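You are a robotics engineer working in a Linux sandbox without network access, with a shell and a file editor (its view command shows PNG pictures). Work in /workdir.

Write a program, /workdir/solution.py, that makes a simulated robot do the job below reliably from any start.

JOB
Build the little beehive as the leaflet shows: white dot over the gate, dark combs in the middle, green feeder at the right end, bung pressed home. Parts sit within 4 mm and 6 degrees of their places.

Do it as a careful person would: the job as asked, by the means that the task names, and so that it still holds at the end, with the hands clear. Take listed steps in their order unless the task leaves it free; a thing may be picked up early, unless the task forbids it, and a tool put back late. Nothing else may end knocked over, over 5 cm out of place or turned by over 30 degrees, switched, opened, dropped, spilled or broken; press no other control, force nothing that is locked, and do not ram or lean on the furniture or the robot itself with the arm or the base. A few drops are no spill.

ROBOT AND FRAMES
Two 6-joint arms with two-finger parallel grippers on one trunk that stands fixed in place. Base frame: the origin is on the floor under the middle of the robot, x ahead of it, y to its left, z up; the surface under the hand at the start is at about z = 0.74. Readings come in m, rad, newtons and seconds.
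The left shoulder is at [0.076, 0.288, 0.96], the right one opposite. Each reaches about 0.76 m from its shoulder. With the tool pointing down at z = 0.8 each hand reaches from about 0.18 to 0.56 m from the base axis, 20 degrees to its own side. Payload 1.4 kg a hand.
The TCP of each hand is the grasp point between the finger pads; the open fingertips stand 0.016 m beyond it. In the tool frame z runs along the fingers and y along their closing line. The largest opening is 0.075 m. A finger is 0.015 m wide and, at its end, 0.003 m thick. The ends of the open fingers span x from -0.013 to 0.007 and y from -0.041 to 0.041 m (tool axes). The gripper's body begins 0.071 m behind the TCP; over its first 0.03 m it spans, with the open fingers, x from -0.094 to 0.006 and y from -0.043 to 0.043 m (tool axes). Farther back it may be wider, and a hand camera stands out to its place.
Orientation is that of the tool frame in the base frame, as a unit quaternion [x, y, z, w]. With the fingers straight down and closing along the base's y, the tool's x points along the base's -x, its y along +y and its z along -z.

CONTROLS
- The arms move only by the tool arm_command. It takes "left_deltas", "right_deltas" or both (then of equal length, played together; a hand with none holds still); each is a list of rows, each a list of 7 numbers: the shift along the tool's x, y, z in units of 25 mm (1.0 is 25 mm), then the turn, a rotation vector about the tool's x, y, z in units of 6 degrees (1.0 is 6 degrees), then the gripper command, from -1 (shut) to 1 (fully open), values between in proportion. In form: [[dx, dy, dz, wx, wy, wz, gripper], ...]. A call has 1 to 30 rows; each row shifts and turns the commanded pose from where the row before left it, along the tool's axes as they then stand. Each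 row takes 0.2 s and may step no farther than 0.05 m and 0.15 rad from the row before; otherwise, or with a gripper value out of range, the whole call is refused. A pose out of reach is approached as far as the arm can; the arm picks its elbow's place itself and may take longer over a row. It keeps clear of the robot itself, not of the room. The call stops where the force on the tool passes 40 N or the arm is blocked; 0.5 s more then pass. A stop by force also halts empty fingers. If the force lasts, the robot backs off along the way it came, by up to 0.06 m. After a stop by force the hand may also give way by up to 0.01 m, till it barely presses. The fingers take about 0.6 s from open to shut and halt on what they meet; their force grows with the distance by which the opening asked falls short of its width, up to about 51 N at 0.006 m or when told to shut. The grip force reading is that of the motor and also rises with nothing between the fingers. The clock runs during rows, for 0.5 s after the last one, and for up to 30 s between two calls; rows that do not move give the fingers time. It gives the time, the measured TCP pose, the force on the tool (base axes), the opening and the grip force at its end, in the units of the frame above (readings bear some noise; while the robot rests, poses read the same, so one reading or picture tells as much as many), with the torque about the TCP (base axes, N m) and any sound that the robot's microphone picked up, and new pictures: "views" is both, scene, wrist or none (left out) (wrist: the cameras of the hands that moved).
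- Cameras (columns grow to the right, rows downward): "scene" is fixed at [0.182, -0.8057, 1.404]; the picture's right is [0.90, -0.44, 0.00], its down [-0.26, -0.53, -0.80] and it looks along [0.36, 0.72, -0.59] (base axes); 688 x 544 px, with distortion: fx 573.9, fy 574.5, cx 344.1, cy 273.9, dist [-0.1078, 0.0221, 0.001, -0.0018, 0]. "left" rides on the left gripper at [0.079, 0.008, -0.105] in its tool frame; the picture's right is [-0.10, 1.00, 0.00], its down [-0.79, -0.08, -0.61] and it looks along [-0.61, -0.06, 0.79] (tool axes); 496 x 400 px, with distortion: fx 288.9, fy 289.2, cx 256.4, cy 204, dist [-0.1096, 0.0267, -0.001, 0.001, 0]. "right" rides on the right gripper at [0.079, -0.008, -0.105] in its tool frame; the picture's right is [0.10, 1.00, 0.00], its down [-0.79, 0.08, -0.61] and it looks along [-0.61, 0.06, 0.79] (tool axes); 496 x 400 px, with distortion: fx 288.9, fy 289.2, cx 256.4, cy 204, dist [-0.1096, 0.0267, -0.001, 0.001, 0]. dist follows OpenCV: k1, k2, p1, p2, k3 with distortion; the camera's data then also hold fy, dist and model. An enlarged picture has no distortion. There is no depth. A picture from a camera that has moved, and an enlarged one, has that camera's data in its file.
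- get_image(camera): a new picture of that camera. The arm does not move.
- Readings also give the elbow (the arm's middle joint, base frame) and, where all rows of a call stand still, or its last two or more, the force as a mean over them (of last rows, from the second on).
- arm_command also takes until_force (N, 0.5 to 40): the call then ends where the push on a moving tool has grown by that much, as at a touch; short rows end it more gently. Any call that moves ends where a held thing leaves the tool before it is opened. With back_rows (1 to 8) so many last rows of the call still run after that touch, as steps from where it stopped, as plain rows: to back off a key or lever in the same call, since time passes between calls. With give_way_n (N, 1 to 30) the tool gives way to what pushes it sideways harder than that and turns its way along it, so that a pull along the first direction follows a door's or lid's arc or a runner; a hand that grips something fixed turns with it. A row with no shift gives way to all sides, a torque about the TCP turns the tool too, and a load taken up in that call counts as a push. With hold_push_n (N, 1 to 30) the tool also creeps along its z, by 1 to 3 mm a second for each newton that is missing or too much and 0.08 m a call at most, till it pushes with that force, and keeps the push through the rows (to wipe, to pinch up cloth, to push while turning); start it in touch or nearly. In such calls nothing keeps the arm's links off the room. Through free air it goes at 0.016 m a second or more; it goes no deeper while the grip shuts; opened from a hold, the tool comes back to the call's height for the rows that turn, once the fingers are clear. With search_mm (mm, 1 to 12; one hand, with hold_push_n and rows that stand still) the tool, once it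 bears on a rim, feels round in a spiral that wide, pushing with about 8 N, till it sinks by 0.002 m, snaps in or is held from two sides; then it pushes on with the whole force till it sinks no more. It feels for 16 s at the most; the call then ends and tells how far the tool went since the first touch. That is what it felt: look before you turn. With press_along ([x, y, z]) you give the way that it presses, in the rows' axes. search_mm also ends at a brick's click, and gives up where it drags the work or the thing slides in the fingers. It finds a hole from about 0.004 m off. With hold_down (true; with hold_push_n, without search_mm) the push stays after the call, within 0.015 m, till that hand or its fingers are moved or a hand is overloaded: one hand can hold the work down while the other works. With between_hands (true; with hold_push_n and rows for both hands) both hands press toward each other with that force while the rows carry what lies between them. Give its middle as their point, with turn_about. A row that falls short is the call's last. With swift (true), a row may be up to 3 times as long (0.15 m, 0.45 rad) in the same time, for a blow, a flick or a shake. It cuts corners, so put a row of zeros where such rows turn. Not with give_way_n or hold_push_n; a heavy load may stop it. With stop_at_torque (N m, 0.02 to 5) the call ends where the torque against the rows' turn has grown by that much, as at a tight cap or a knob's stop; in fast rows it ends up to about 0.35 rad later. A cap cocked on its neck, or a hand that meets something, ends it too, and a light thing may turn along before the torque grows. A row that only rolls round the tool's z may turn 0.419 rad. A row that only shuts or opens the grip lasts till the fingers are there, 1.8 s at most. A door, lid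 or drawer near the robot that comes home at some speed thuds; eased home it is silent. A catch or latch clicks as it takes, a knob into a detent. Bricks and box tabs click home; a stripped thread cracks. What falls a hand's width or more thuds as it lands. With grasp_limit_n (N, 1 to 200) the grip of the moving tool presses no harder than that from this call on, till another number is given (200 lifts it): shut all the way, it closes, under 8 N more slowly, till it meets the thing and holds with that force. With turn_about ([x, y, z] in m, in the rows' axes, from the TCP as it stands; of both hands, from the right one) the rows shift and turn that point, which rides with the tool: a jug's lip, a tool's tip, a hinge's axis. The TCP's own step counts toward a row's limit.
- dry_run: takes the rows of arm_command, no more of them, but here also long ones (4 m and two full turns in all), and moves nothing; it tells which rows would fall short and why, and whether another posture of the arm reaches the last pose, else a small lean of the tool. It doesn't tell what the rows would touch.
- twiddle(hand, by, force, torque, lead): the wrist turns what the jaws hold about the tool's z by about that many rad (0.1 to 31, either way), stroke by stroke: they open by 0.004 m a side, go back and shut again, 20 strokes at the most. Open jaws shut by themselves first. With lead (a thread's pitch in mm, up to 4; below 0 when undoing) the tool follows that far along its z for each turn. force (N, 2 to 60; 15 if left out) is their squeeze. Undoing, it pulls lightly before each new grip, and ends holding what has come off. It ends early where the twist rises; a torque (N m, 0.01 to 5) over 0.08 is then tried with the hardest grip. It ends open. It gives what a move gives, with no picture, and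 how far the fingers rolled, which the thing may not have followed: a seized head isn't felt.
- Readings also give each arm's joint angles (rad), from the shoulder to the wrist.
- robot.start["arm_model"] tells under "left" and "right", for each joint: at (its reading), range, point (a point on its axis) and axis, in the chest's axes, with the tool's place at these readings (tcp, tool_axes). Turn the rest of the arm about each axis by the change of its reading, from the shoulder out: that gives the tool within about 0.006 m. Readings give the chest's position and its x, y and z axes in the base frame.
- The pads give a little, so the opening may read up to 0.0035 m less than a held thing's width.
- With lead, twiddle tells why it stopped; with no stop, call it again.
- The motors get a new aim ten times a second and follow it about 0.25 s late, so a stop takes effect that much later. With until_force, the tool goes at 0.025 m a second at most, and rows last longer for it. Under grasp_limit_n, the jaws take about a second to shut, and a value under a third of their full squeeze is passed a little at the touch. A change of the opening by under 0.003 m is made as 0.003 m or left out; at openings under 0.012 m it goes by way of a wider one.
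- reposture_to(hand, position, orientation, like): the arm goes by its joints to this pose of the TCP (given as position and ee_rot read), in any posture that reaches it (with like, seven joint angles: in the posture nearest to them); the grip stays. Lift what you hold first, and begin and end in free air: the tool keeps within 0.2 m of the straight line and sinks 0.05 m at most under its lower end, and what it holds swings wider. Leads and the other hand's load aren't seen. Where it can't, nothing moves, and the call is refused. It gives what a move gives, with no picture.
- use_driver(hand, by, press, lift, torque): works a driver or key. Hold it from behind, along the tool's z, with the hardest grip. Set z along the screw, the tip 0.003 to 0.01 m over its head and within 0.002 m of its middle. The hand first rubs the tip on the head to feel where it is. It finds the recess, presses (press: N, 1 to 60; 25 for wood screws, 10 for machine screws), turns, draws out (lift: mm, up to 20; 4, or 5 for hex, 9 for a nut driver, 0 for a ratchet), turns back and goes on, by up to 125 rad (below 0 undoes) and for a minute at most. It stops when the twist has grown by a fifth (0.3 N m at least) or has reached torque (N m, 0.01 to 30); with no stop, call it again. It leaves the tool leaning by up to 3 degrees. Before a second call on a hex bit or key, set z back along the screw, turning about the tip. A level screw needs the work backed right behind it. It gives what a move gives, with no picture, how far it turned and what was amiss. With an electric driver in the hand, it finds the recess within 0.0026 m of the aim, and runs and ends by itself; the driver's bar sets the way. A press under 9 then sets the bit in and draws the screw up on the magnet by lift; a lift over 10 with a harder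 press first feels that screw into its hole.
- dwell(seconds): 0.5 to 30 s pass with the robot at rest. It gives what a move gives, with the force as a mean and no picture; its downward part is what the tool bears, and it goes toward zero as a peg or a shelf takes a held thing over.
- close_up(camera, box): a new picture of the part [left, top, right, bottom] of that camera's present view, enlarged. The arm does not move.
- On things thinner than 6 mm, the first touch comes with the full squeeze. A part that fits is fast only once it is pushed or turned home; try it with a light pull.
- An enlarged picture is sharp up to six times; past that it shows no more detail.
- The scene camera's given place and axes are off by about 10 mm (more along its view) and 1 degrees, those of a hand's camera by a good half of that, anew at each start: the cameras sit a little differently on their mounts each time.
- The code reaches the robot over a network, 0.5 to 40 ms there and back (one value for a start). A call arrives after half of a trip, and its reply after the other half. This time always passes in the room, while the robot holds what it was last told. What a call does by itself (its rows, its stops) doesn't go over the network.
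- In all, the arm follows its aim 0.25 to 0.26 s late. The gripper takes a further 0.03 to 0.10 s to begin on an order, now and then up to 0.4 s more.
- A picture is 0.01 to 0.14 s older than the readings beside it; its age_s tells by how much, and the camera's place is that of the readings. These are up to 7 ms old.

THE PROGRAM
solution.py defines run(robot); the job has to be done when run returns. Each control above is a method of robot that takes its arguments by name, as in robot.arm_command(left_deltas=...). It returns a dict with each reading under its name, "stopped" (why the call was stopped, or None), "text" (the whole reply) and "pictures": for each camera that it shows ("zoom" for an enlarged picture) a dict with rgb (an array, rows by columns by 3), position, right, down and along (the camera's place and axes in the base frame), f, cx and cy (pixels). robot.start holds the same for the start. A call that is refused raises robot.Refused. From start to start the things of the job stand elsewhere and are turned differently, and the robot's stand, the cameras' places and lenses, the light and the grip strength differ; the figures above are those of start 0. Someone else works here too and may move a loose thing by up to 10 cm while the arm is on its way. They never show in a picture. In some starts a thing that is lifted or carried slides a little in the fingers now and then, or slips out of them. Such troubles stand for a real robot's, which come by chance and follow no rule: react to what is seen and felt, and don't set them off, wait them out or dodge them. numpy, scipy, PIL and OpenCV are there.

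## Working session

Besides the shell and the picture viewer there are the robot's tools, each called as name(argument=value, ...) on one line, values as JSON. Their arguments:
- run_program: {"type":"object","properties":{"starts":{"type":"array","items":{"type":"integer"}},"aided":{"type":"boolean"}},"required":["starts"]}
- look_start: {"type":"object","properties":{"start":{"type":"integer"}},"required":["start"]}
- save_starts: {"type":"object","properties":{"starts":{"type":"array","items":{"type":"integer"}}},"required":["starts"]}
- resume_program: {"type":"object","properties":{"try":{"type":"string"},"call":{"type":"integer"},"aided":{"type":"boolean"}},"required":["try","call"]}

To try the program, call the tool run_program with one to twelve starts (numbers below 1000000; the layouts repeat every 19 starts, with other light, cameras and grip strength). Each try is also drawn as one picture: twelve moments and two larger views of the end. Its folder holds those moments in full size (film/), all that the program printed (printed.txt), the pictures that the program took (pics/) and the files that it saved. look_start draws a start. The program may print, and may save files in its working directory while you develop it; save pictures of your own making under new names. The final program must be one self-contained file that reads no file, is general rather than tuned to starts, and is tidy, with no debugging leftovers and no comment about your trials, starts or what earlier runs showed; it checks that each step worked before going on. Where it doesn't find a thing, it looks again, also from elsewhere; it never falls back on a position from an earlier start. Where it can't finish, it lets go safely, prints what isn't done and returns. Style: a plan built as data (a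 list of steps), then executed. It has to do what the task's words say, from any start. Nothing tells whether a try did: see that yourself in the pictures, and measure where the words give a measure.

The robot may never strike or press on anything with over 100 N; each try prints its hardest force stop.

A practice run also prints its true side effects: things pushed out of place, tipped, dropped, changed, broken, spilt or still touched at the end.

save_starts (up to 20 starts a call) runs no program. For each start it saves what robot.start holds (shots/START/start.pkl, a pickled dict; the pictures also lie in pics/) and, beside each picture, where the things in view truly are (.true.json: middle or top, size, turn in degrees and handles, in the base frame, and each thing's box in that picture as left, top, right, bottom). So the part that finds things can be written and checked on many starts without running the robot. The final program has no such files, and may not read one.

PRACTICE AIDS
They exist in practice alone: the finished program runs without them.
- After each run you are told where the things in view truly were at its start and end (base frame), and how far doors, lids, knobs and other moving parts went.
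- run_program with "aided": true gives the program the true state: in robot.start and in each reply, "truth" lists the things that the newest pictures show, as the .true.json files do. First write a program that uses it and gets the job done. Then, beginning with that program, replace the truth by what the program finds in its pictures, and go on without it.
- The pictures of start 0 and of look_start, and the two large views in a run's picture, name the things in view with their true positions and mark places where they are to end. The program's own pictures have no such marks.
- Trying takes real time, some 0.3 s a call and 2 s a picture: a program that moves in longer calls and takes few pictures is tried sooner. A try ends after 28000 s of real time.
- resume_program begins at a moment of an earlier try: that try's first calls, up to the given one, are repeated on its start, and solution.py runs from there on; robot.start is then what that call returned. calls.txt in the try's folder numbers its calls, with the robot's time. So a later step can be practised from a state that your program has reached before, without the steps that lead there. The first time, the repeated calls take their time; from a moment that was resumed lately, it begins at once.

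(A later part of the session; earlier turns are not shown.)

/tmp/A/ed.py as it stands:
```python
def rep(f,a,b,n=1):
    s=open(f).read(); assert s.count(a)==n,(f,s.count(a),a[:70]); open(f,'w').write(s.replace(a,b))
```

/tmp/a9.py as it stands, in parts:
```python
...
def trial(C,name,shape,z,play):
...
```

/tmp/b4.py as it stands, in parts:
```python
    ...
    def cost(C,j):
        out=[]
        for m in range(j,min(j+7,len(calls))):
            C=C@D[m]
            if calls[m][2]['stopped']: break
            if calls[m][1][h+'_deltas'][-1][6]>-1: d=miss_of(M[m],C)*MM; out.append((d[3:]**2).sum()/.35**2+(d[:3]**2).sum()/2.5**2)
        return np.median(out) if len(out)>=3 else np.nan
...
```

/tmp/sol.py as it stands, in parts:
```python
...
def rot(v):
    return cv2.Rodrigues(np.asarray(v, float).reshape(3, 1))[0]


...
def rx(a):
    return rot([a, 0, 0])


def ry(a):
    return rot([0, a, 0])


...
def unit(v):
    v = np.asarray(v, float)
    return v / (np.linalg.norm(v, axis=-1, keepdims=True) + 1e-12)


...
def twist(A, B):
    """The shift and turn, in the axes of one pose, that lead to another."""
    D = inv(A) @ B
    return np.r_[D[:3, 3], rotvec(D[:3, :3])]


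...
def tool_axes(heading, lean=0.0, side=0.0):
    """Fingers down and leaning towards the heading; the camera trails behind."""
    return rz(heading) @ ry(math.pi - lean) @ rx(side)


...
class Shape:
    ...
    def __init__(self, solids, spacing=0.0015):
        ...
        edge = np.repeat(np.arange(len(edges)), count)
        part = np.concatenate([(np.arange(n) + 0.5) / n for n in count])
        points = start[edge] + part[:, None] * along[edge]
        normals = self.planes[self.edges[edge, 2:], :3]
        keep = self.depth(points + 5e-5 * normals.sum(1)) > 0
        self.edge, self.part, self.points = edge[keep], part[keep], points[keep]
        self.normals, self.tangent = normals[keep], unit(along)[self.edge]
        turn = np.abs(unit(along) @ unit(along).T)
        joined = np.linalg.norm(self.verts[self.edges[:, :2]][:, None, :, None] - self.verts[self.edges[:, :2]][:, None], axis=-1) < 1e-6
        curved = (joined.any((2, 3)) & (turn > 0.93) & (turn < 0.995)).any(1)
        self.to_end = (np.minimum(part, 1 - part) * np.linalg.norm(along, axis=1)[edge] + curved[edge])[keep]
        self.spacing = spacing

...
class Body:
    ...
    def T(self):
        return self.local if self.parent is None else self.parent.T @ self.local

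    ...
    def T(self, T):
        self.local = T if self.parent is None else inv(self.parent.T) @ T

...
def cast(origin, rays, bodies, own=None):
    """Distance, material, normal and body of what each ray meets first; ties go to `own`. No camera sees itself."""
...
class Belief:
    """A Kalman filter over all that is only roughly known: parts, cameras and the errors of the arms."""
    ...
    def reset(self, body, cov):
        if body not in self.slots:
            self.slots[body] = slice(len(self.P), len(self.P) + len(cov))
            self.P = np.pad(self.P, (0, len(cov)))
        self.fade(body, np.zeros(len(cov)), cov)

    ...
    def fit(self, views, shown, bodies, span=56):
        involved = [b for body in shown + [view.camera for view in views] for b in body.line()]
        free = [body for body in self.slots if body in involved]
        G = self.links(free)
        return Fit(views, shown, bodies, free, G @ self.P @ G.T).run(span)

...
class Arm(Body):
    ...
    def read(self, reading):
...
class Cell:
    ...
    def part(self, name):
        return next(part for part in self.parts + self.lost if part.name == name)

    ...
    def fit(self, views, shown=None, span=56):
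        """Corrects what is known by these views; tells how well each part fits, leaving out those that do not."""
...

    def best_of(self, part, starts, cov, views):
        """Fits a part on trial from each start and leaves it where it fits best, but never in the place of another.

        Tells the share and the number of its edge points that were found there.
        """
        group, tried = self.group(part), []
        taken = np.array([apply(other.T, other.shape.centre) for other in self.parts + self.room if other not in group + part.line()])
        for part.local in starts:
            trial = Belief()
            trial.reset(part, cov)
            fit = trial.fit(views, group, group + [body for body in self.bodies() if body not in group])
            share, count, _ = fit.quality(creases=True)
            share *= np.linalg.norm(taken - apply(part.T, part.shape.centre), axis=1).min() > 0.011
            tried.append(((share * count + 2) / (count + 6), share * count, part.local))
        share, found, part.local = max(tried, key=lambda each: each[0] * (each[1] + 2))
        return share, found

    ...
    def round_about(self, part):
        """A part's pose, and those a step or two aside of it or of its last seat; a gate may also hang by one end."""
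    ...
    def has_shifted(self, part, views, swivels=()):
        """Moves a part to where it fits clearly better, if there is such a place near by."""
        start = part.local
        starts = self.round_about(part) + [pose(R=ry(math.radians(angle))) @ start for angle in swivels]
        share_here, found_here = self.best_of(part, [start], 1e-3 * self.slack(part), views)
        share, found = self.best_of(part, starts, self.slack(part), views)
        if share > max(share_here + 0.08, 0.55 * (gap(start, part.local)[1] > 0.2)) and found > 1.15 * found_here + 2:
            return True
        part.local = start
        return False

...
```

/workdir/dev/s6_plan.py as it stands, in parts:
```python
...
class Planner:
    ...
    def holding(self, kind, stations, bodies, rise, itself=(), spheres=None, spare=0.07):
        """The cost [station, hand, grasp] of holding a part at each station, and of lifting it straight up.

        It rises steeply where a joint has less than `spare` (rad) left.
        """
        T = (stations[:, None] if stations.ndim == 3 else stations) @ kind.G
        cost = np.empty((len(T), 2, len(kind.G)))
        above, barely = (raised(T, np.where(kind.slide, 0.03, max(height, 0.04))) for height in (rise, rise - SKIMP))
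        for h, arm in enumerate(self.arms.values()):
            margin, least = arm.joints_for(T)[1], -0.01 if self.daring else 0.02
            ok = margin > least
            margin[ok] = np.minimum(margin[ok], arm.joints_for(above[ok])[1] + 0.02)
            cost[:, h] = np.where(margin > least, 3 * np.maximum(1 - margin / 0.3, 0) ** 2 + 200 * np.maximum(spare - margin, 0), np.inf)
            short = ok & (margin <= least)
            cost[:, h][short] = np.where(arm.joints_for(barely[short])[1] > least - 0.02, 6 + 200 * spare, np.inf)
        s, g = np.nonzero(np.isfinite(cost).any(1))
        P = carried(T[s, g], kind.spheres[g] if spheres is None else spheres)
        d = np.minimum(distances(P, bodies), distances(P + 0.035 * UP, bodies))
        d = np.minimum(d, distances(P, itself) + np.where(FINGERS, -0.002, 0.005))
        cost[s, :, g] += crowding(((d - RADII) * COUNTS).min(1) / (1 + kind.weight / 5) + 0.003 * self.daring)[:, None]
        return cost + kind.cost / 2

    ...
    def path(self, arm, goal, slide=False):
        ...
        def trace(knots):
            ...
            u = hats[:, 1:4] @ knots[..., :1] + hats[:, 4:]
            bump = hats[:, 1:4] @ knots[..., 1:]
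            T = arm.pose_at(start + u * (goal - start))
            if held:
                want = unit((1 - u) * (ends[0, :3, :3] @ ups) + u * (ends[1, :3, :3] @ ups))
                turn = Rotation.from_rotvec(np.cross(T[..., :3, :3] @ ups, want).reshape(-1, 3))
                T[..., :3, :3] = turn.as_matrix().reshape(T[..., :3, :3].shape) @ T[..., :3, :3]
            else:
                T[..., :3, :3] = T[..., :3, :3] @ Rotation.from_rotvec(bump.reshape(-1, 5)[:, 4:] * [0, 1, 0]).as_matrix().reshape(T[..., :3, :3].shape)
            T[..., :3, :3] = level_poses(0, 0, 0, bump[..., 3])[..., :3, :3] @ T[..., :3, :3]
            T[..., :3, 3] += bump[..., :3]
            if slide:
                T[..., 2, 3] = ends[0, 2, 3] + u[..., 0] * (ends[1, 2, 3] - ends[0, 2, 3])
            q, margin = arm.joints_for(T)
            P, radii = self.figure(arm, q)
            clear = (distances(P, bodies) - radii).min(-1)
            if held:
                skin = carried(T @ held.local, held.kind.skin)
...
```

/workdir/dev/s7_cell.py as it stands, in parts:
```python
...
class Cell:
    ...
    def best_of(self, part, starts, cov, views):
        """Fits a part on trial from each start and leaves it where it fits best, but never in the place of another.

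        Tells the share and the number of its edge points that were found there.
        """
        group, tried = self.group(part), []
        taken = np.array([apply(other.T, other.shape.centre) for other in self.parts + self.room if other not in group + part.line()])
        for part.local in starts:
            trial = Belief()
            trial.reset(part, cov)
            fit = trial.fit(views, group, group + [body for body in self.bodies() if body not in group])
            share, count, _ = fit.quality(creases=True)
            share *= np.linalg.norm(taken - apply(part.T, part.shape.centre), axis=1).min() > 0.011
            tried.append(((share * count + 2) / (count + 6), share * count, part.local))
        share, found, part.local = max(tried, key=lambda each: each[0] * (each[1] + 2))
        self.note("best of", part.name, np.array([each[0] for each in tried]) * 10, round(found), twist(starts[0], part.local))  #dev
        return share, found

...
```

```bash
cd /workdir/dev; grep -n "who" s*.py; grep -n "rx(\|tool_axes(.*,.*,.*)" s[1-8]*.py | cut -c1-170; cat s3_see.py
```

```text
s3_see.py:104:    best, stuff, normal, who = np.full(n, np.inf), np.full(n, ANY), np.tile(UP, (n, 1)), np.full(n, -1)
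s3_see.py:116:            best[near], stuff[near], who[near] = t[first], shape.stuff[face], index
s3_see.py:118:    return best, stuff, normal, who
s3_see.py:143:        t, stuff, face, who = (a.reshape(2, len(i), *a.shape[1:]) for a in
s5_find.py:86:        t, stuff, _, who = cast(self.eye, rays, group)
s5_find.py:87:        near = cv2.dilate((who >= 0).reshape(grid.shape[:2]).astype(np.uint8), np.ones((5, 5))).ravel() > 0
s5_find.py:88:        P = np.where((who >= 0)[:, None], self.eye + np.minimum(t, 9)[:, None] * rays, on_table(self.eye, rays))
s5_find.py:89:        return P[near], np.where(who >= 0, stuff, TABLE)[near], (step * Q[:, 0].mean()) ** 2
s1_kin.py:21:def rx(a):
s1_kin.py:166:def tool_axes(heading, lean=0.0, side=0.0):
s1_kin.py:168:    return rz(heading) @ ry(math.pi - lean) @ rx(side)
s6_plan.py:440:        T = np.array([pose(p, tool_axes(math.atan2(y, x), np.clip(math.acos(-z) - 0.17, 0, 1.25)))
from s2_shape import *  #dev

# ---------------------------------------------------------------- pictures


class Body:
    """Something with a pose (a part, a piece of the robot, a camera), riding on its parent if it has one."""

    def __init__(self, name, shape=None, local=None, parent=None):
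        self.name, self.shape, self.local, self.parent = name, shape, local, parent

    @property
    def T(self):
        return self.local if self.parent is None else self.parent.T @ self.local

    @T.setter
    def T(self, T):
        self.local = T if self.parent is None else inv(self.parent.T) @ T

    def attach(self, parent):
        T = self.T
        self.parent = parent
        self.T = T

    def line(self):
        return [self] + ([] if self.parent is None else self.parent.line())

    def link(self):
        """How the pose follows from the body's share of the filter's state."""
        return np.eye(6)

    def correct(self, change, found):
        self.local = self.local @ nudge(change) if found is None else found


class View:
    """One picture, and the camera that took it."""

    def __init__(self, picture, camera):
        self.camera = camera
        self.rgb = np.ascontiguousarray(picture["rgb"][..., :3])
        self.size = np.array(self.rgb.shape[1::-1])
        self.f = np.array([picture["f"], picture.get("fy", picture["f"])])
        self.c = np.array([picture["cx"], picture["cy"]])
        self.dist = np.array(picture.get("dist", np.zeros(5)), float)
        self.soft = cv2.GaussianBlur(self.rgb.astype(np.float32), (0, 0), 0.7)

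    def project(self, P):
        """Pixels and depths of points in the room."""
        Q = apply(inv(self.camera.T), P)
        z = np.maximum(Q[..., 2], 1e-3)
        x, y = np.clip(Q[..., 0] / z, -9, 9), np.clip(Q[..., 1] / z, -9, 9)
        k1, k2, p1, p2 = self.dist[:4]
        r = x * x + y * y
        k = 1 + k1 * r + k2 * r * r
        u = x * k + 2 * p1 * x * y + p2 * (r + 2 * x * x)
        v = y * k + 2 * p2 * x * y + p1 * (r + 2 * y * y)
        return np.stack([u, v], -1) * self.f + self.c, Q[..., 2]

    def rays(self, uv):
        xy = (np.asarray(uv, float) - self.c) / self.f
        xy = cv2.undistortPoints(xy.reshape(-1, 1, 2), np.eye(3), self.dist).reshape(-1, 2)
        return unit(np.c_[xy, np.ones(len(xy))]) @ self.camera.T[:3, :3].T

    def inside(self, uv, border=2):
        return ((uv >= border) & (uv <= self.size - 1 - border)).all(-1)


# Per material: bounds of log(red/green), log(blue/green) and the brightest channel; usual brightness.
PALETTE = {
    ANY: (-9, 9, -9, 9, 0, 255, 130), TABLE: (0.02, 0.28, -0.32, -0.06, 25, 225, 130),
    PINE: (0.0, 0.34, -0.58, -0.16, 45, 255, 200), BLUE: (-0.65, -0.22, 0.10, 0.5, 20, 255, 170),
    YELLOW: (0.0, 0.32, -1.2, -0.45, 40, 255, 180), RED: (0.7, 1.8, -0.35, 0.15, 40, 255, 100),
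    GREEN: (-0.85, -0.2, -0.7, -0.15, 5, 230, 125), DARK: (0.2, 0.62, -0.55, -0.08, 5, 135, 60),
    TEAK: (0.28, 0.62, -0.52, -0.26, 30, 220, 115), WHITE: (-0.08, 0.08, -0.08, 0.08, 110, 255, 250),
    BLACK: (-0.16, 0.08, -0.1, 0.18, 0, 115, 50), WAX: (0.03, 0.45, -1.05, -0.42, 15, 255, 140),
    CORK: (0.1, 0.45, -0.7, -0.25, 30, 230, 130), BAR: (-0.85, 0.62, -0.7, -0.08, 5, 255, 130)}
BOUNDS = np.array([PALETTE[k][:6] for k in range(len(PALETTE))], np.float32)
ALBEDO = np.array([PALETTE[k][6] for k in range(len(PALETTE))], np.float32)


def tones(colour):
    c = np.log(colour + 12)
    return c[..., 0] - c[..., 1], c[..., 2] - c[..., 1], colour.max(-1)


def suits(tone, stuff):
    """How well colours suit a material, from 0 to 1."""
    bounds, off, hue = BOUNDS[stuff], 0.0, np.maximum(0.07, 7 / (tone[2] + 12))
    for k, slack in enumerate((hue, hue, 25.0)):
        off = off + (np.maximum(np.maximum(bounds[..., 2 * k] - tone[k], tone[k] - bounds[..., 2 * k + 1]), 0) / slack) ** 2
    return np.exp(-off)


def sample(image, uv):
    """Bilinear lookup at pixels of shape (n, m, 2)."""
    uv = uv.astype(np.float32)
    return cv2.remap(image, uv[..., 0], uv[..., 1], cv2.INTER_LINEAR, borderMode=cv2.BORDER_REPLICATE)


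def cast(origin, rays, bodies, own=None):
    """Distance, material, normal and body of what each ray meets first; ties go to `own`. No camera sees itself."""
    n = len(rays)
    best, stuff, normal, who = np.full(n, np.inf), np.full(n, ANY), np.tile(UP, (n, 1)), np.full(n, -1)
    for index, body in enumerate(bodies):
        shape, R = body.shape, body.T[:3, :3]
        o, d = (origin - body.T[:3, 3]) @ R, rays @ R
        with np.errstate(divide="ignore", invalid="ignore"):
            a, b = (shape.lo - 1e-4 - o) / d, (shape.hi + 1e-4 - o) / d
        near = np.nonzero(np.maximum(np.minimum(a, b).max(1), 0) < np.maximum(a, b).min(1))[0]
        if len(near) and o.any():
            t, face = shape.hit(o, d[near])
            t = t + (0.0 if own is None or body is own else 0.003)
            first = t < best[near]
            near, face = near[first], face[first]
            best[near], stuff[near], who[near] = t[first], shape.stuff[face], index
            normal[near] = shape.planes[face, :3] @ R.T
    return best, stuff, normal, who


class Edges:
    """Points on the edges of a body that a view should show, with what lies on either side."""

    def __init__(self, view, body, bodies, pitch=6.0, most=450):
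        self.view, self.body = view, body
        shape, R, eye = body.shape, body.T[:3, :3], view.camera.T[:3, 3]
        P = apply(body.T, shape.points)
        facing = np.einsum("nij,nj->ni", shape.normals, (eye - P) @ R) > 0
        smooth = (shape.normals[:, 0] * shape.normals[:, 1]).sum(1) > 0.9
        uv, z = view.project(P)
        i = np.nonzero(facing.any(1) & ~(smooth & facing.all(1)) & (z > 0.02) & view.inside(uv, 4))[0]
        step = view.project(P[i] + 1e-4 * shape.tangent[i] @ R.T)[0] - uv[i]
        pixels = np.linalg.norm(step, axis=1) * 1e4
        density = np.minimum(pixels * shape.spacing / pitch, 1.0) * (shape.to_end[i] * pixels > 1.5)
        density *= min(1.0, 2.0 * most / max(density.sum(), 1))
        chosen = np.diff(np.floor(np.cumsum(density) + 0.5), prepend=0) > 0
        i, tangent = i[chosen], unit(step[chosen])
        normal = np.c_[tangent[:, 1], -tangent[:, 0]]
        ray = P[i] - eye
        reach = np.linalg.norm(ray, axis=1)
        aside = 4e-5 * unit(np.cross(shape.tangent[i] @ R.T, ray))
        aside *= np.sign(((view.project(P[i] + aside)[0] - uv[i]) * normal).sum(1))[:, None]
        t, stuff, face, who = (a.reshape(2, len(i), *a.shape[1:]) for a in
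                               cast(eye, unit(np.vstack([ray - aside, ray + aside])), bodies, body))
        on = np.abs(t - reach) < 0.0008
        real = (stuff[0] != stuff[1]) | ((face[0] * face[1]).sum(1) < 0.9) | ~on.all(0)
        seen = on.any(0) & (t.min(0) > reach - 0.0008) & real
        self.index, self.normal, self.uv = i[seen], normal[seen], uv[i[seen]]
        self.points = shape.points[self.index]
        self.stuff, self.face, self.outward = stuff[:, seen], face[:, seen], (1.0 * on[0] - on[1])[seen]
        self.length = (shape.spacing / density[chosen])[seen]
        self.count = len(self.index)

    def match(self, span, keep=5):
        """Finds the likeliest picture edges along each point's normal."""
        view = self.view
        s = np.arange(-span - 3, span + 4)
        line = self.uv[:, None] + s[None, :, None] * self.normal[:, None]
        along = 1.5 * np.c_[-self.normal[:, 1], self.normal[:, 0]][:, None]
        colour = (sample(view.soft, line - along) + sample(view.soft, line) + sample(view.soft, line + along)) / 3
        slope = np.linalg.norm(colour[:, 2:] - colour[:, :-2], axis=2)
        before, middle, after = slope[:, 1:-3], slope[:, 2:-2], slope[:, 3:-1]
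        behind, ahead = (colour[:, :-6] + colour[:, 1:-5]) / 2, (colour[:, 6:] + colour[:, 5:-1]) / 2
        contrast = middle / (np.linalg.norm(colour[:, 3:-3], axis=2) + 40)
        score = contrast ** 2 / (contrast ** 2 + 0.05 ** 2)
        score *= (middle >= before) & (middle > after) & view.inside(line[:, 3:-3], 1)
        score *= self.likeness(behind, ahead)
        place = s[3:-3] + 0.5 * (before - after) / np.minimum(before - 2 * middle + after, -1e-6)
        order = np.argsort(-score, axis=1)[:, :keep]
        self.score = np.take_along_axis(score, order, 1)
        self.place = np.where(self.score > 0, np.take_along_axis(place, order, 1), 0.0)
        self.lit = colour[:, span:span + 7].max((1, 2)) > 45

    def likeness(self, behind, ahead):
        """How well the colours on the two sides suit what should lie there; any background may be in deep shade."""
        sides = (tones(behind), tones(ahead))
        shade = [np.clip((40 - sides[k][2]) / 12, 0, 0.8) * (self.outward == 2 * k - 1)[:, None] for k in (0, 1)]
        own = [np.maximum(suits(sides[k], self.stuff[k][:, None]), shade[k]) for k in (0, 1)]
        result = np.ones(behind.shape[:2])
        for k in (0, 1):
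            other = self.stuff[1 - k]
            rare = np.select([np.isin(other, (ANY, PINE, TABLE)), other == YELLOW], [0.0, 0.96], 0.8)[:, None]
            result *= np.where((self.stuff[k] == ANY)[:, None], 1 - rare * suits(sides[k], other[:, None]), 0.12 + 0.88 * own[k])
        light = np.log(ALBEDO[self.stuff] * (0.7 + 0.3 * np.clip(self.face[..., 2], 0, 1)))
        expected = np.where((self.stuff == ANY).any(0), 0.0, light[1] - light[0])[:, None]
        wrong = (np.abs(expected) > 0.22) & (expected * (ahead.sum(2) - behind.sum(2)) < 0) & (sum(shade) < 0.4)
        return result * np.where(wrong, 0.15, 1.0)

    def offsets(self):
        """How far each point has moved along its normal since it was matched."""
        uv = self.view.project(apply(self.body.T, self.points))[0]
        return ((uv - self.uv) * self.normal).sum(1)

    def pull(self, sigma):
        """Miss of each point in pixels and its weight, blending the candidates within sigma."""
        miss = self.place - self.offsets()[:, None]
        w = self.score * np.exp(-0.5 * (miss / sigma) ** 2)
        total = w.sum(1)
        return (w * miss).sum(1) / (total + 1e-9), total / (total + 0.15)

    def gradient(self):
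        """Pixels along the normal per metre that each point moves in the room, and the points."""
        P = apply(self.body.T, self.points)
        uv = self.view.project(P[:, None] + 1e-5 * np.vstack([np.zeros(3), np.eye(3)]))[0]
        return ((uv[:, 1:] - uv[:, :1]) * self.normal[:, None]).sum(2) * 1e5, P


def spread(mm, deg):
    """Covariance of a pose in its own axes, from standard deviations."""
    return np.diag(np.r_[np.broadcast_to(mm, 3) / 1000, np.radians(np.broadcast_to(deg, 3))] ** 2)


class Fit:
    """Moves free bodies till the edges of the shown ones lie on the edges in the pictures."""

    def __init__(self, views, shown, bodies, free, cov):
        self.views, self.shown, self.bodies, self.free = views, shown, bodies, free
        self.start = [body.local.copy() for body in free]
        self.root = np.linalg.cholesky(cov + 1e-12 * np.eye(len(cov)))
        self.u, self.H, self.edges = np.zeros(len(cov)), np.eye(len(cov)), []

    def place(self, u):
        """Sets the free bodies to a deviation from their start, counted in standard deviations."""
        self.u = u
        for body, start, d in zip(self.free, self.start, (self.root @ u).reshape(-1, 6)):
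            body.local = start @ nudge(d)

    def collect(self, share, least, most):
        """Matches edges anew, searching that share of the doubt about each body's place in each picture."""
        self.edges = []
        for view in self.views:
            for body in self.shown:
                edges = Edges(view, body, self.bodies)
                if edges.count >= 3:
                    edges.A, edges.scale = self.slopes(edges)
                    doubt = np.percentile(np.linalg.norm(edges.A, axis=1), 75)
                    edges.span = int(max(least, 0.001 * np.median(edges.scale), share * min(2.6 * doubt, most)))
                    edges.match(edges.span)
                    self.edges.append(edges)

    def slopes(self, edges):
        """Pixels along each normal per standard deviation of the free bodies, and per metre."""
        g, P = edges.gradient()
        J = np.zeros((edges.count, 6 * len(self.free)))
        riding, looking = edges.body.line(), edges.view.camera.line()
        for k, body in enumerate(self.free):
            sign = (body in riding) - (body in looking)
            if sign:
                T = body.T
                J[:, 6 * k:6 * k + 6] = sign * np.c_[g @ T[:3, :3], np.cross(P - T[:3, 3], g) @ T[:3, :3]]
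        return J @ self.root, np.linalg.norm(g, axis=1)

    def vote(self, rng):
        """Tries many places within the doubt and goes to the one that explains the most edges."""
        A, place, score = (np.vstack([getattr(e, name) for e in self.edges]) for name in ("A", "place", "score"))
        span = np.concatenate([np.full(e.count, e.span) for e in self.edges])
        weight = np.concatenate([np.where(e.stuff[0] != e.stuff[1], 1.0, 0.5) for e in self.edges])
        pick = rng.permutation(len(A))[:500]
        A, place, score, span, weight = A[pick], place[pick], score[pick], span[pick], weight[pick]
        _, size, ways = np.linalg.svd(A, full_matrices=False)
        ways, size = ways[size > 8][:14], size[size > 8][:14]
        if not len(ways):
            return
        A = A @ ways.T

        def rate(U, sigma):
            miss = (place - (U @ A.T)[..., None]).astype(np.float32)
            w = score * np.exp(-0.5 * (miss / sigma[:, None]) ** 2)
            return w.max(2) @ weight - 0.7 * (U * U).sum(1), miss, w

        U = rng.normal(size=(900, len(ways))) * np.linspace(0, 1.4, 900)[:, None]
        U *= np.minimum(1.0, 0.4 * np.linalg.norm(span) / size)
        U = U[np.argsort(-rate(U, np.maximum(2.0, 0.15 * span))[0])[:30]]
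        for share in (0.25, 0.2, 0.15, 0.12, 0.09, 0.07, 0.05, 0.03):
            sigma = np.maximum(1.5, share * span)
            _, miss, w = rate(U, sigma)
            total = w.sum(2)
            miss, w = (w * miss).sum(2) / (total + 1e-9), total / (total + 0.15) * weight / sigma ** 2
            H = (A.T * w[:, None]) @ A + np.eye(len(ways))
            U = U + np.linalg.solve(H, ((w * miss) @ A - U)[..., None])[..., 0]
        self.place(U[rate(U, np.full(len(A), 1.5))[0].argmax()] @ ways)

    def step(self, share):
        """One Gauss-Newton step; candidates count within that share of the searched span.

        Blur and rounded edges let each body look a little swollen or shrunk, which is fitted too.
        """
        H, b = np.eye(len(self.u)), -self.u
        for edges in self.edges:
            sigma = max(1.0, share * edges.span)
            miss, w = edges.pull(sigma)
            w = w * np.minimum(1.0, edges.length / 0.012) / (0.7 * sigma ** 2 + (0.0004 * edges.scale) ** 2)
            swell = edges.outward * np.hypot(0.12, 0.00015 * edges.scale)
            shared, total = edges.A.T @ (w * swell), 1 + w @ swell ** 2
            H = H + edges.A.T @ (edges.A * w[:, None]) - np.outer(shared, shared) / total
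            b = b + edges.A.T @ (w * miss) - shared * (w * swell @ miss) / total
        self.H = H
        self.place(self.u + np.linalg.solve(H, b))

    def run(self, span):
        self.collect(1.0, 5, span)
        if self.edges:
            self.vote(np.random.default_rng(0))
            for share, least, shares in ((0.25, 5, (0.4, 0.3, 0.2, 0.15)), (0.0, 4, (0.3, 0.2, 0.2, 0.2))):
                self.collect(share, least, span)
                for each in shares:
                    self.step(each)
        return self

    def undo(self):
        self.place(0 * self.u)

    def quality(self, body=None, creases=False):
        """The share of the expected outline that was found, and how many points were expected.

        Then the same share for just those edges that tell of the direction in which it is least.
        """
        found, expected = np.zeros((2, 3, 3))
        for edges in self.edges:
            if body in (None, edges.body):
                near = np.abs(edges.place - edges.offsets()[:, None]) < 1.2 + 0.0005 * edges.scale[:, None]
                across = unit(edges.gradient()[0]) * (((edges.stuff[0] != edges.stuff[1]) | creases) & edges.lit)[:, None]
                found += across.T * np.minimum(1.0, 2 * (edges.score * near).max(1)) @ across
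                expected += across.T @ across
        least = np.linalg.eigvals(np.linalg.solve(expected + 4 * np.eye(3), found + 4 * np.eye(3))).real.min()
        return np.trace(found) / max(np.trace(expected), 1.0), round(np.trace(expected)), least


class Belief:
    """A Kalman filter over all that is only roughly known: parts, cameras and the errors of the arms."""

    def __init__(self):
        self.P, self.slots = np.zeros((0, 0)), {}

    def reset(self, body, cov):
        if body not in self.slots:
            self.slots[body] = slice(len(self.P), len(self.P) + len(cov))
            self.P = np.pad(self.P, (0, len(cov)))
        self.fade(body, np.zeros(len(cov)), cov)

    def fade(self, body, keep, cov):
        """Keeps a share of each of a body's errors and adds new doubt."""
        s = self.slots[body]
        self.P[s] *= np.reshape(keep, (-1, 1))
        self.P[:, s] *= keep
        self.P[s, s] += cov

    def links(self, bodies):
        """How the poses of these bodies follow from the filter's state."""
        G = np.zeros((6 * len(bodies), len(self.P)))
        for k, body in enumerate(bodies):
            G[6 * k:6 * k + 6, self.slots[body]] = body.link()
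        return G

    def fit(self, views, shown, bodies, span=56):
        involved = [b for body in shown + [view.camera for view in views] for b in body.line()]
        free = [body for body in self.slots if body in involved]
        G = self.links(free)
        return Fit(views, shown, bodies, free, G @ self.P @ G.T).run(span)

    def absorb(self, fit):
        found = [body.local for body in fit.free]
        fit_u = fit.u
        fit.undo()
        K = np.linalg.solve(fit.root, self.links(fit.free) @ self.P).T
        change = K @ fit_u
        self.P = self.P - K @ (np.eye(len(fit_u)) - np.linalg.inv(fit.H)) @ K.T
        self.P = (self.P + self.P.T) / 2
        for body, s in self.slots.items():
            body.correct(change[s], found[fit.free.index(body)] if body in fit.free else None)
        fit.u = fit_u

    def sway(self, camera, T):
        """How a pose that rides on a camera follows from the filter's state."""
        return np.hstack([adjoint(inv(T) @ body.T) for body in camera.line()]) @ self.links(camera.line())

    def lean(self, J, miss, cov):
        """Goes part of the way to explain a miss, but is no surer for it."""
        change = self.P @ J.T @ np.linalg.solve(J @ self.P @ J.T + cov, miss)
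        for body, s in self.slots.items():
            body.correct(change[s], None)
```

```bash
cd /workdir/dev; export OMP_NUM_THREADS=1 OPENBLAS_NUM_THREADS=1; cat > /tmp/e6.py <<'EOF'
from ed import rep
rep('s1_kin.py','''def rx(a):
    return rot([a, 0, 0])


''','')
rep('s1_kin.py','def tool_axes(heading, lean=0.0, side=0.0):','def tool_axes(heading, lean=0.0):')
rep('s1_kin.py',' @ ry(math.pi - lean) @ rx(side)',' @ ry(math.pi - lean)')
rep('s3_see.py','''        t, stuff, face, who = (a.reshape(2, len(i), *a.shape[1:]) for a in
                               cast(eye, unit(np.vstack([ray - aside, ray + aside])), bodies, body))
''','''        hits = cast(eye, unit(np.vstack([ray - aside, ray + aside])), bodies, body)
        t, stuff, face = (a.reshape(2, len(i), *a.shape[1:]) for a in hits[:3])
''')
rep('s2_shape.py','''        joined = np.linalg.norm(self.verts[self.edges[:, :2]][:, None, :, None] - self.verts[self.edges[:, :2]][:, None], axis=-1) < 1e-6
''','''        ends = self.verts[self.edges[:, :2]]
        joined = np.linalg.norm(ends[:, None, :, None] - ends[:, None], axis=-1) < 1e-6
''')
rep('s6_plan.py','''                T[..., :3, :3] = T[..., :3, :3] @ Rotation.from_rotvec(bump.reshape(-1, 5)[:, 4:] * [0, 1, 0]).as_matrix().reshape(T[..., :3, :3].shape)
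''','''                turn = Rotation.from_rotvec(bump.reshape(-1, 5)[:, 4:] * [0, 1, 0])
                T[..., :3, :3] = T[..., :3, :3] @ turn.as_matrix().reshape(T[..., :3, :3].shape)
''')
rep('s6_plan.py','''            cost[:, h] = np.where(margin > least, 3 * np.maximum(1 - margin / 0.3, 0) ** 2 + 200 * np.maximum(spare - margin, 0), np.inf)
''','''            strain = 3 * np.maximum(1 - margin / 0.3, 0) ** 2 + 200 * np.maximum(spare - margin, 0)
            cost[:, h] = np.where(margin > least, strain, np.inf)
''')
rep('s7_cell.py','"""Fits a part on trial from each start and leaves it','"""Fits a part from each first guess and leaves it')
s=open('s7_cell.py').read()
s=s.replace('def best_of(self, part, starts, cov, views)','def best_of(self, part, guesses, cov, views)').replace('for part.local in starts:\n            trial = Belief()\n            trial.reset(part, cov)\n            fit = trial.fit(','for part.local in guesses:\n            scratch = Belief()\n            scratch.reset(part, cov)\n            fit = scratch.fit(').replace('twist(starts[0], part.local))  #dev','twist(guesses[0], part.local))  #dev')
s=s.replace('''        starts = self.round_about(part) + [''','''        guesses = self.round_about(part) + [''').replace('self.best_of(part, starts, self','self.best_of(part, guesses, self')
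open('s7_cell.py','w').write(s)
EOF
PYTHONPATH=.:$PYTHONPATH python3 /tmp/e6.py; grep -n "starts" s7_cell.py; grep -n "rx(" *.py | head; python3 build.py /tmp/sol.py; python3 /tmp/unused.py; python3 build.py; cp /workdir/solution.py /workdir/dev/cand1.py; cat s5_find.py
```

```text
fallback1.py:30:def rx(a):
fallback1.py:177:    return rz(heading) @ ry(math.pi - lean) @ rx(side)
2585 lines
unused ['_']
undefined []
long []
2585 lines
from s4_arm import *  #dev

# ---------------------------------------------------------------- searching pictures by colour

# Lit and shaded looks of each material beside the table: log(red/green), log(blue/green), log(green), and their spreads.
LOOKS = np.array([
    (TABLE, 0, 0, -0.03, 0.05, 0.06, 0.25), (TABLE, -0.03, 0.02, -0.5, 0.06, 0.07, 0.25),
    (PINE, -0.03, -0.07, 0.46, 0.06, 0.07, 0.14), (PINE, 0.04, -0.2, 0, 0.06, 0.07, 0.3),
    (CORK, 0.08, -0.22, -0.2, 0.08, 0.08, 0.4), (BLUE, -0.6, 0.5, -0.05, 0.13, 0.13, 0.6),
    (YELLOW, -0.06, -0.43, 0.5, 0.07, 0.1, 0.2), (YELLOW, 0.03, -0.65, 0.05, 0.08, 0.12, 0.35),
    (RED, 1.05, 0.05, -1, 0.25, 0.15, 0.5), (GREEN, -0.79, -0.25, 0.29, 0.15, 0.12, 0.3),
    (GREEN, -0.6, -0.3, -0.7, 0.2, 0.15, 0.7), (DARK, 0.22, -0.03, -0.66, 0.08, 0.08, 0.25),
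    (DARK, 0.26, -0.18, -1.5, 0.15, 0.15, 0.45), (TEAK, 0.28, -0.2, -0.3, 0.09, 0.07, 0.35),
    (WHITE, -0.14, 0.19, 0.5, 0.07, 0.08, 0.28), (WAX, 0.12, -0.56, -0.6, 0.1, 0.15, 0.55),
    (ANY, -0.32, 0.19, -0.2, 0.06, 0.05, 0.5)])
MIDDLE, REACH = np.array([0.64, 0.05]), np.array([0.4, 0.66])  # the area in which things may stand


def pixels(lo, hi, step):
    return np.stack(np.meshgrid(np.arange(lo[0], hi[0], step), np.arange(lo[1], hi[1], step)), -1)


def on_table(eye, rays):
    return eye + rays * ((TABLE_Z - eye[2]) / np.minimum(rays[:, 2:], -0.02))


class Colours:
    """Which material each pixel of a view shows, and where the known things leave that unexplained."""
    STEP = 2

    def __init__(self, view, clutter):
        self.view, self.stance, self.eye = view, view.camera.T, view.camera.T[:3, 3]
        uv = pixels((0, 0), view.size, self.STEP)
        self.size, self.uv = uv.shape[:2], uv.reshape(-1, 2)
        rays, colour = view.rays(self.uv), view.soft[::self.STEP, ::self.STEP].reshape(-1, 3)
        hidden = cast(self.eye, rays, clutter)[0].reshape(self.size).astype(np.float32)
        self.hidden = cv2.erode(hidden, np.ones((5, 5))).ravel()
        xy = on_table(self.eye, rays)[:, :2]
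        bare = (np.abs(xy - MIDDLE) < REACH - 0.1).all(1) & np.isinf(self.hidden) & (suits(tones(colour), TABLE) > 0.6)
        c = np.log(colour + 12) - np.log((np.median(colour[bare], 0) if bare.sum() > 300 else [138, 120, 97]) + np.array(12))
        c = np.c_[c[:, 0] - c[:, 1], c[:, 2] - c[:, 1], c[:, 1]]
        like = np.zeros((BAR + 1, len(c)), np.float32)
        for stuff, *look in LOOKS:
            like[int(stuff)] = np.maximum(like[int(stuff)], np.exp(-0.5 * (((c - look[:3]) / look[3:]) ** 2).sum(1)))
        self.like = like / (like.max(0) + 0.02)
        self.like[BAR] = self.like[[PINE, GREEN, DARK]].max(0)
        self.like[ANY] = 0.4
        top = cv2.erode((self.like[TABLE] > 0.8).reshape(self.size).astype(np.uint8), np.ones((4, 4))).ravel() > 0
        top &= (np.abs(xy - MIDDLE) < REACH + 0.08).all(1)
        self.table = np.r_[xy[top], MIDDLE + 0.05 * np.eye(3, 2)]
        self.rim = ConvexHull(self.table).equations

    def explain(self, known):
        """Counts what the known bodies cover as explained, but for where their colours are wrong."""
        self.eye = self.view.camera.T[:3, 3]
        t, stuff, _, _ = cast(self.eye, self.view.rays(self.uv), known)
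        self.near = np.minimum(t + 0.01, self.hidden)
        self.gain = self.like - np.maximum(self.like[stuff, np.arange(len(t))], 0.4)
        self.gain[ANY], self.gain[TABLE] = 0.0, 0.6 * np.where(np.isinf(t), self.gain[TABLE], 0.0)

    def lookup(self, P):
        """The pixels of points (..., 3), and whether they are in sight."""
        uv, z = self.view.project(P)
        cell = np.clip(np.rint(uv / self.STEP).astype(int), 0, np.array(self.size[::-1]) - 1)
        index = cell[..., 1] * self.size[1] + cell[..., 0]
        return index, self.view.inside(uv, 0) & (z > 0.02) & (np.linalg.norm(P - self.eye, axis=-1) < self.near[index])

    def rate(self, P, stuff):
        """For points (..., n, 3): how much better their materials suit the picture than what is known."""
        index, seen = self.lookup(P)
        return self.gain[stuff, index] * seen

    def template(self, group, T):
        """Points that the view would show of a body with its riders at a pose, and of the table round them.

        Gives the points, their materials and the area that each stands for.
        """
        group[0].T = T
        corners = np.vstack([apply(body.T, body.shape.corners) for body in group])
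        axes = np.linalg.svd([corners.mean(0) - self.eye])[2]
        Q = (corners - self.eye) @ axes.T
        lo, hi = (Q[:, 1:] / Q[:, :1]).min(0), (Q[:, 1:] / Q[:, :1]).max(0)
        step = math.sqrt(np.prod(hi - lo)) / 22
        grid = pixels(lo - 3 * step, hi + 3 * step, step)
        rays = unit(np.insert(grid.reshape(-1, 2), 0, 1.0, axis=1) @ axes) * np.sign(Q[0, 0])
        t, stuff, _, who = cast(self.eye, rays, group)
        near = cv2.dilate((who >= 0).reshape(grid.shape[:2]).astype(np.uint8), np.ones((5, 5))).ravel() > 0
        P = np.where((who >= 0)[:, None], self.eye + np.minimum(t, 9)[:, None] * rays, on_table(self.eye, rays))
        return P[near], np.where(who >= 0, stuff, TABLE)[near], (step * Q[:, 0].mean()) ** 2

    def score(self, group):
        """The mean gain over what is in sight of a body and its riders, and the share that is in sight."""
        P, stuff, _ = self.template(group, group[0].T)
        seen = self.lookup(P[stuff > TABLE])[1]
        return self.rate(P, stuff).sum() / max(seen.sum(), 1), seen.sum() / max(len(seen), 1)

    def candidates(self, group, rest, turns, centre, reach, count=3):
        """The likeliest poses, with their gains, of a body that stands as `rest` does within reach of a point."""
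        step = max(0.008, group[0].shape.radius / 9)
        grid = np.pad(pixels(centre - reach, centre + reach, step).reshape(-1, 2), ((0, 0), (0, 1)))
        uv, z = self.view.project(grid + TABLE_Z * UP)
        beyond = (grid[:, :2] @ self.rim[:, :2].T + self.rim[:, 2]).max(1)
        grid = grid[self.view.inside(uv, 0) & (z > 0.05) & (beyond < 5 * step)]
        if not len(grid):
            return []

        def gains(at, yaw, shifts, most):
            P, stuff, area = self.template(group, flat(*at, yaw) @ rest)
            few = np.random.default_rng(0).permutation(len(P))[:most]
            return area * len(P) * self.rate(P[few] + shifts[:, None], stuff[few]).mean(1)

        yaws = np.arange(0, 2 * math.pi / turns - 0.01, math.radians(20))
        rough, tiles = np.zeros((len(yaws), len(grid))), (grid - grid.min(0)) // (0.28, 0.45, 1) @ (1, 10, 0)
        for tile in tiles == np.unique(tiles)[:, None]:
            middle = grid[tile].mean(0)
            rough[:, tile] = [gains(middle, yaw, grid[tile] - middle, 170) for yaw in yaws]
        found, near = [], np.pad(pixels((-2, -2), (2.1, 2.1), 0.5).reshape(-1, 2), ((0, 0), (0, 1))) * step
        for _ in range(count):
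            k, peak = np.unravel_index(rough.argmax(), rough.shape)
            if rough[k, peak] <= 0:
                break
            rough[:, np.linalg.norm(grid - grid[peak], axis=1) < 4 * step] = 0
            turned = yaws[k] + np.radians([-16, -8, 0, 8, 16])
            fine = np.array([gains(grid[peak], yaw, near, 600) for yaw in turned])
            k, best = np.unravel_index(fine.argmax(), fine.shape)
            found.append((fine.max(), flat(*(grid[peak] + near[best]), turned[k]) @ rest))
        return sorted(found, key=lambda option: -option[0])
```

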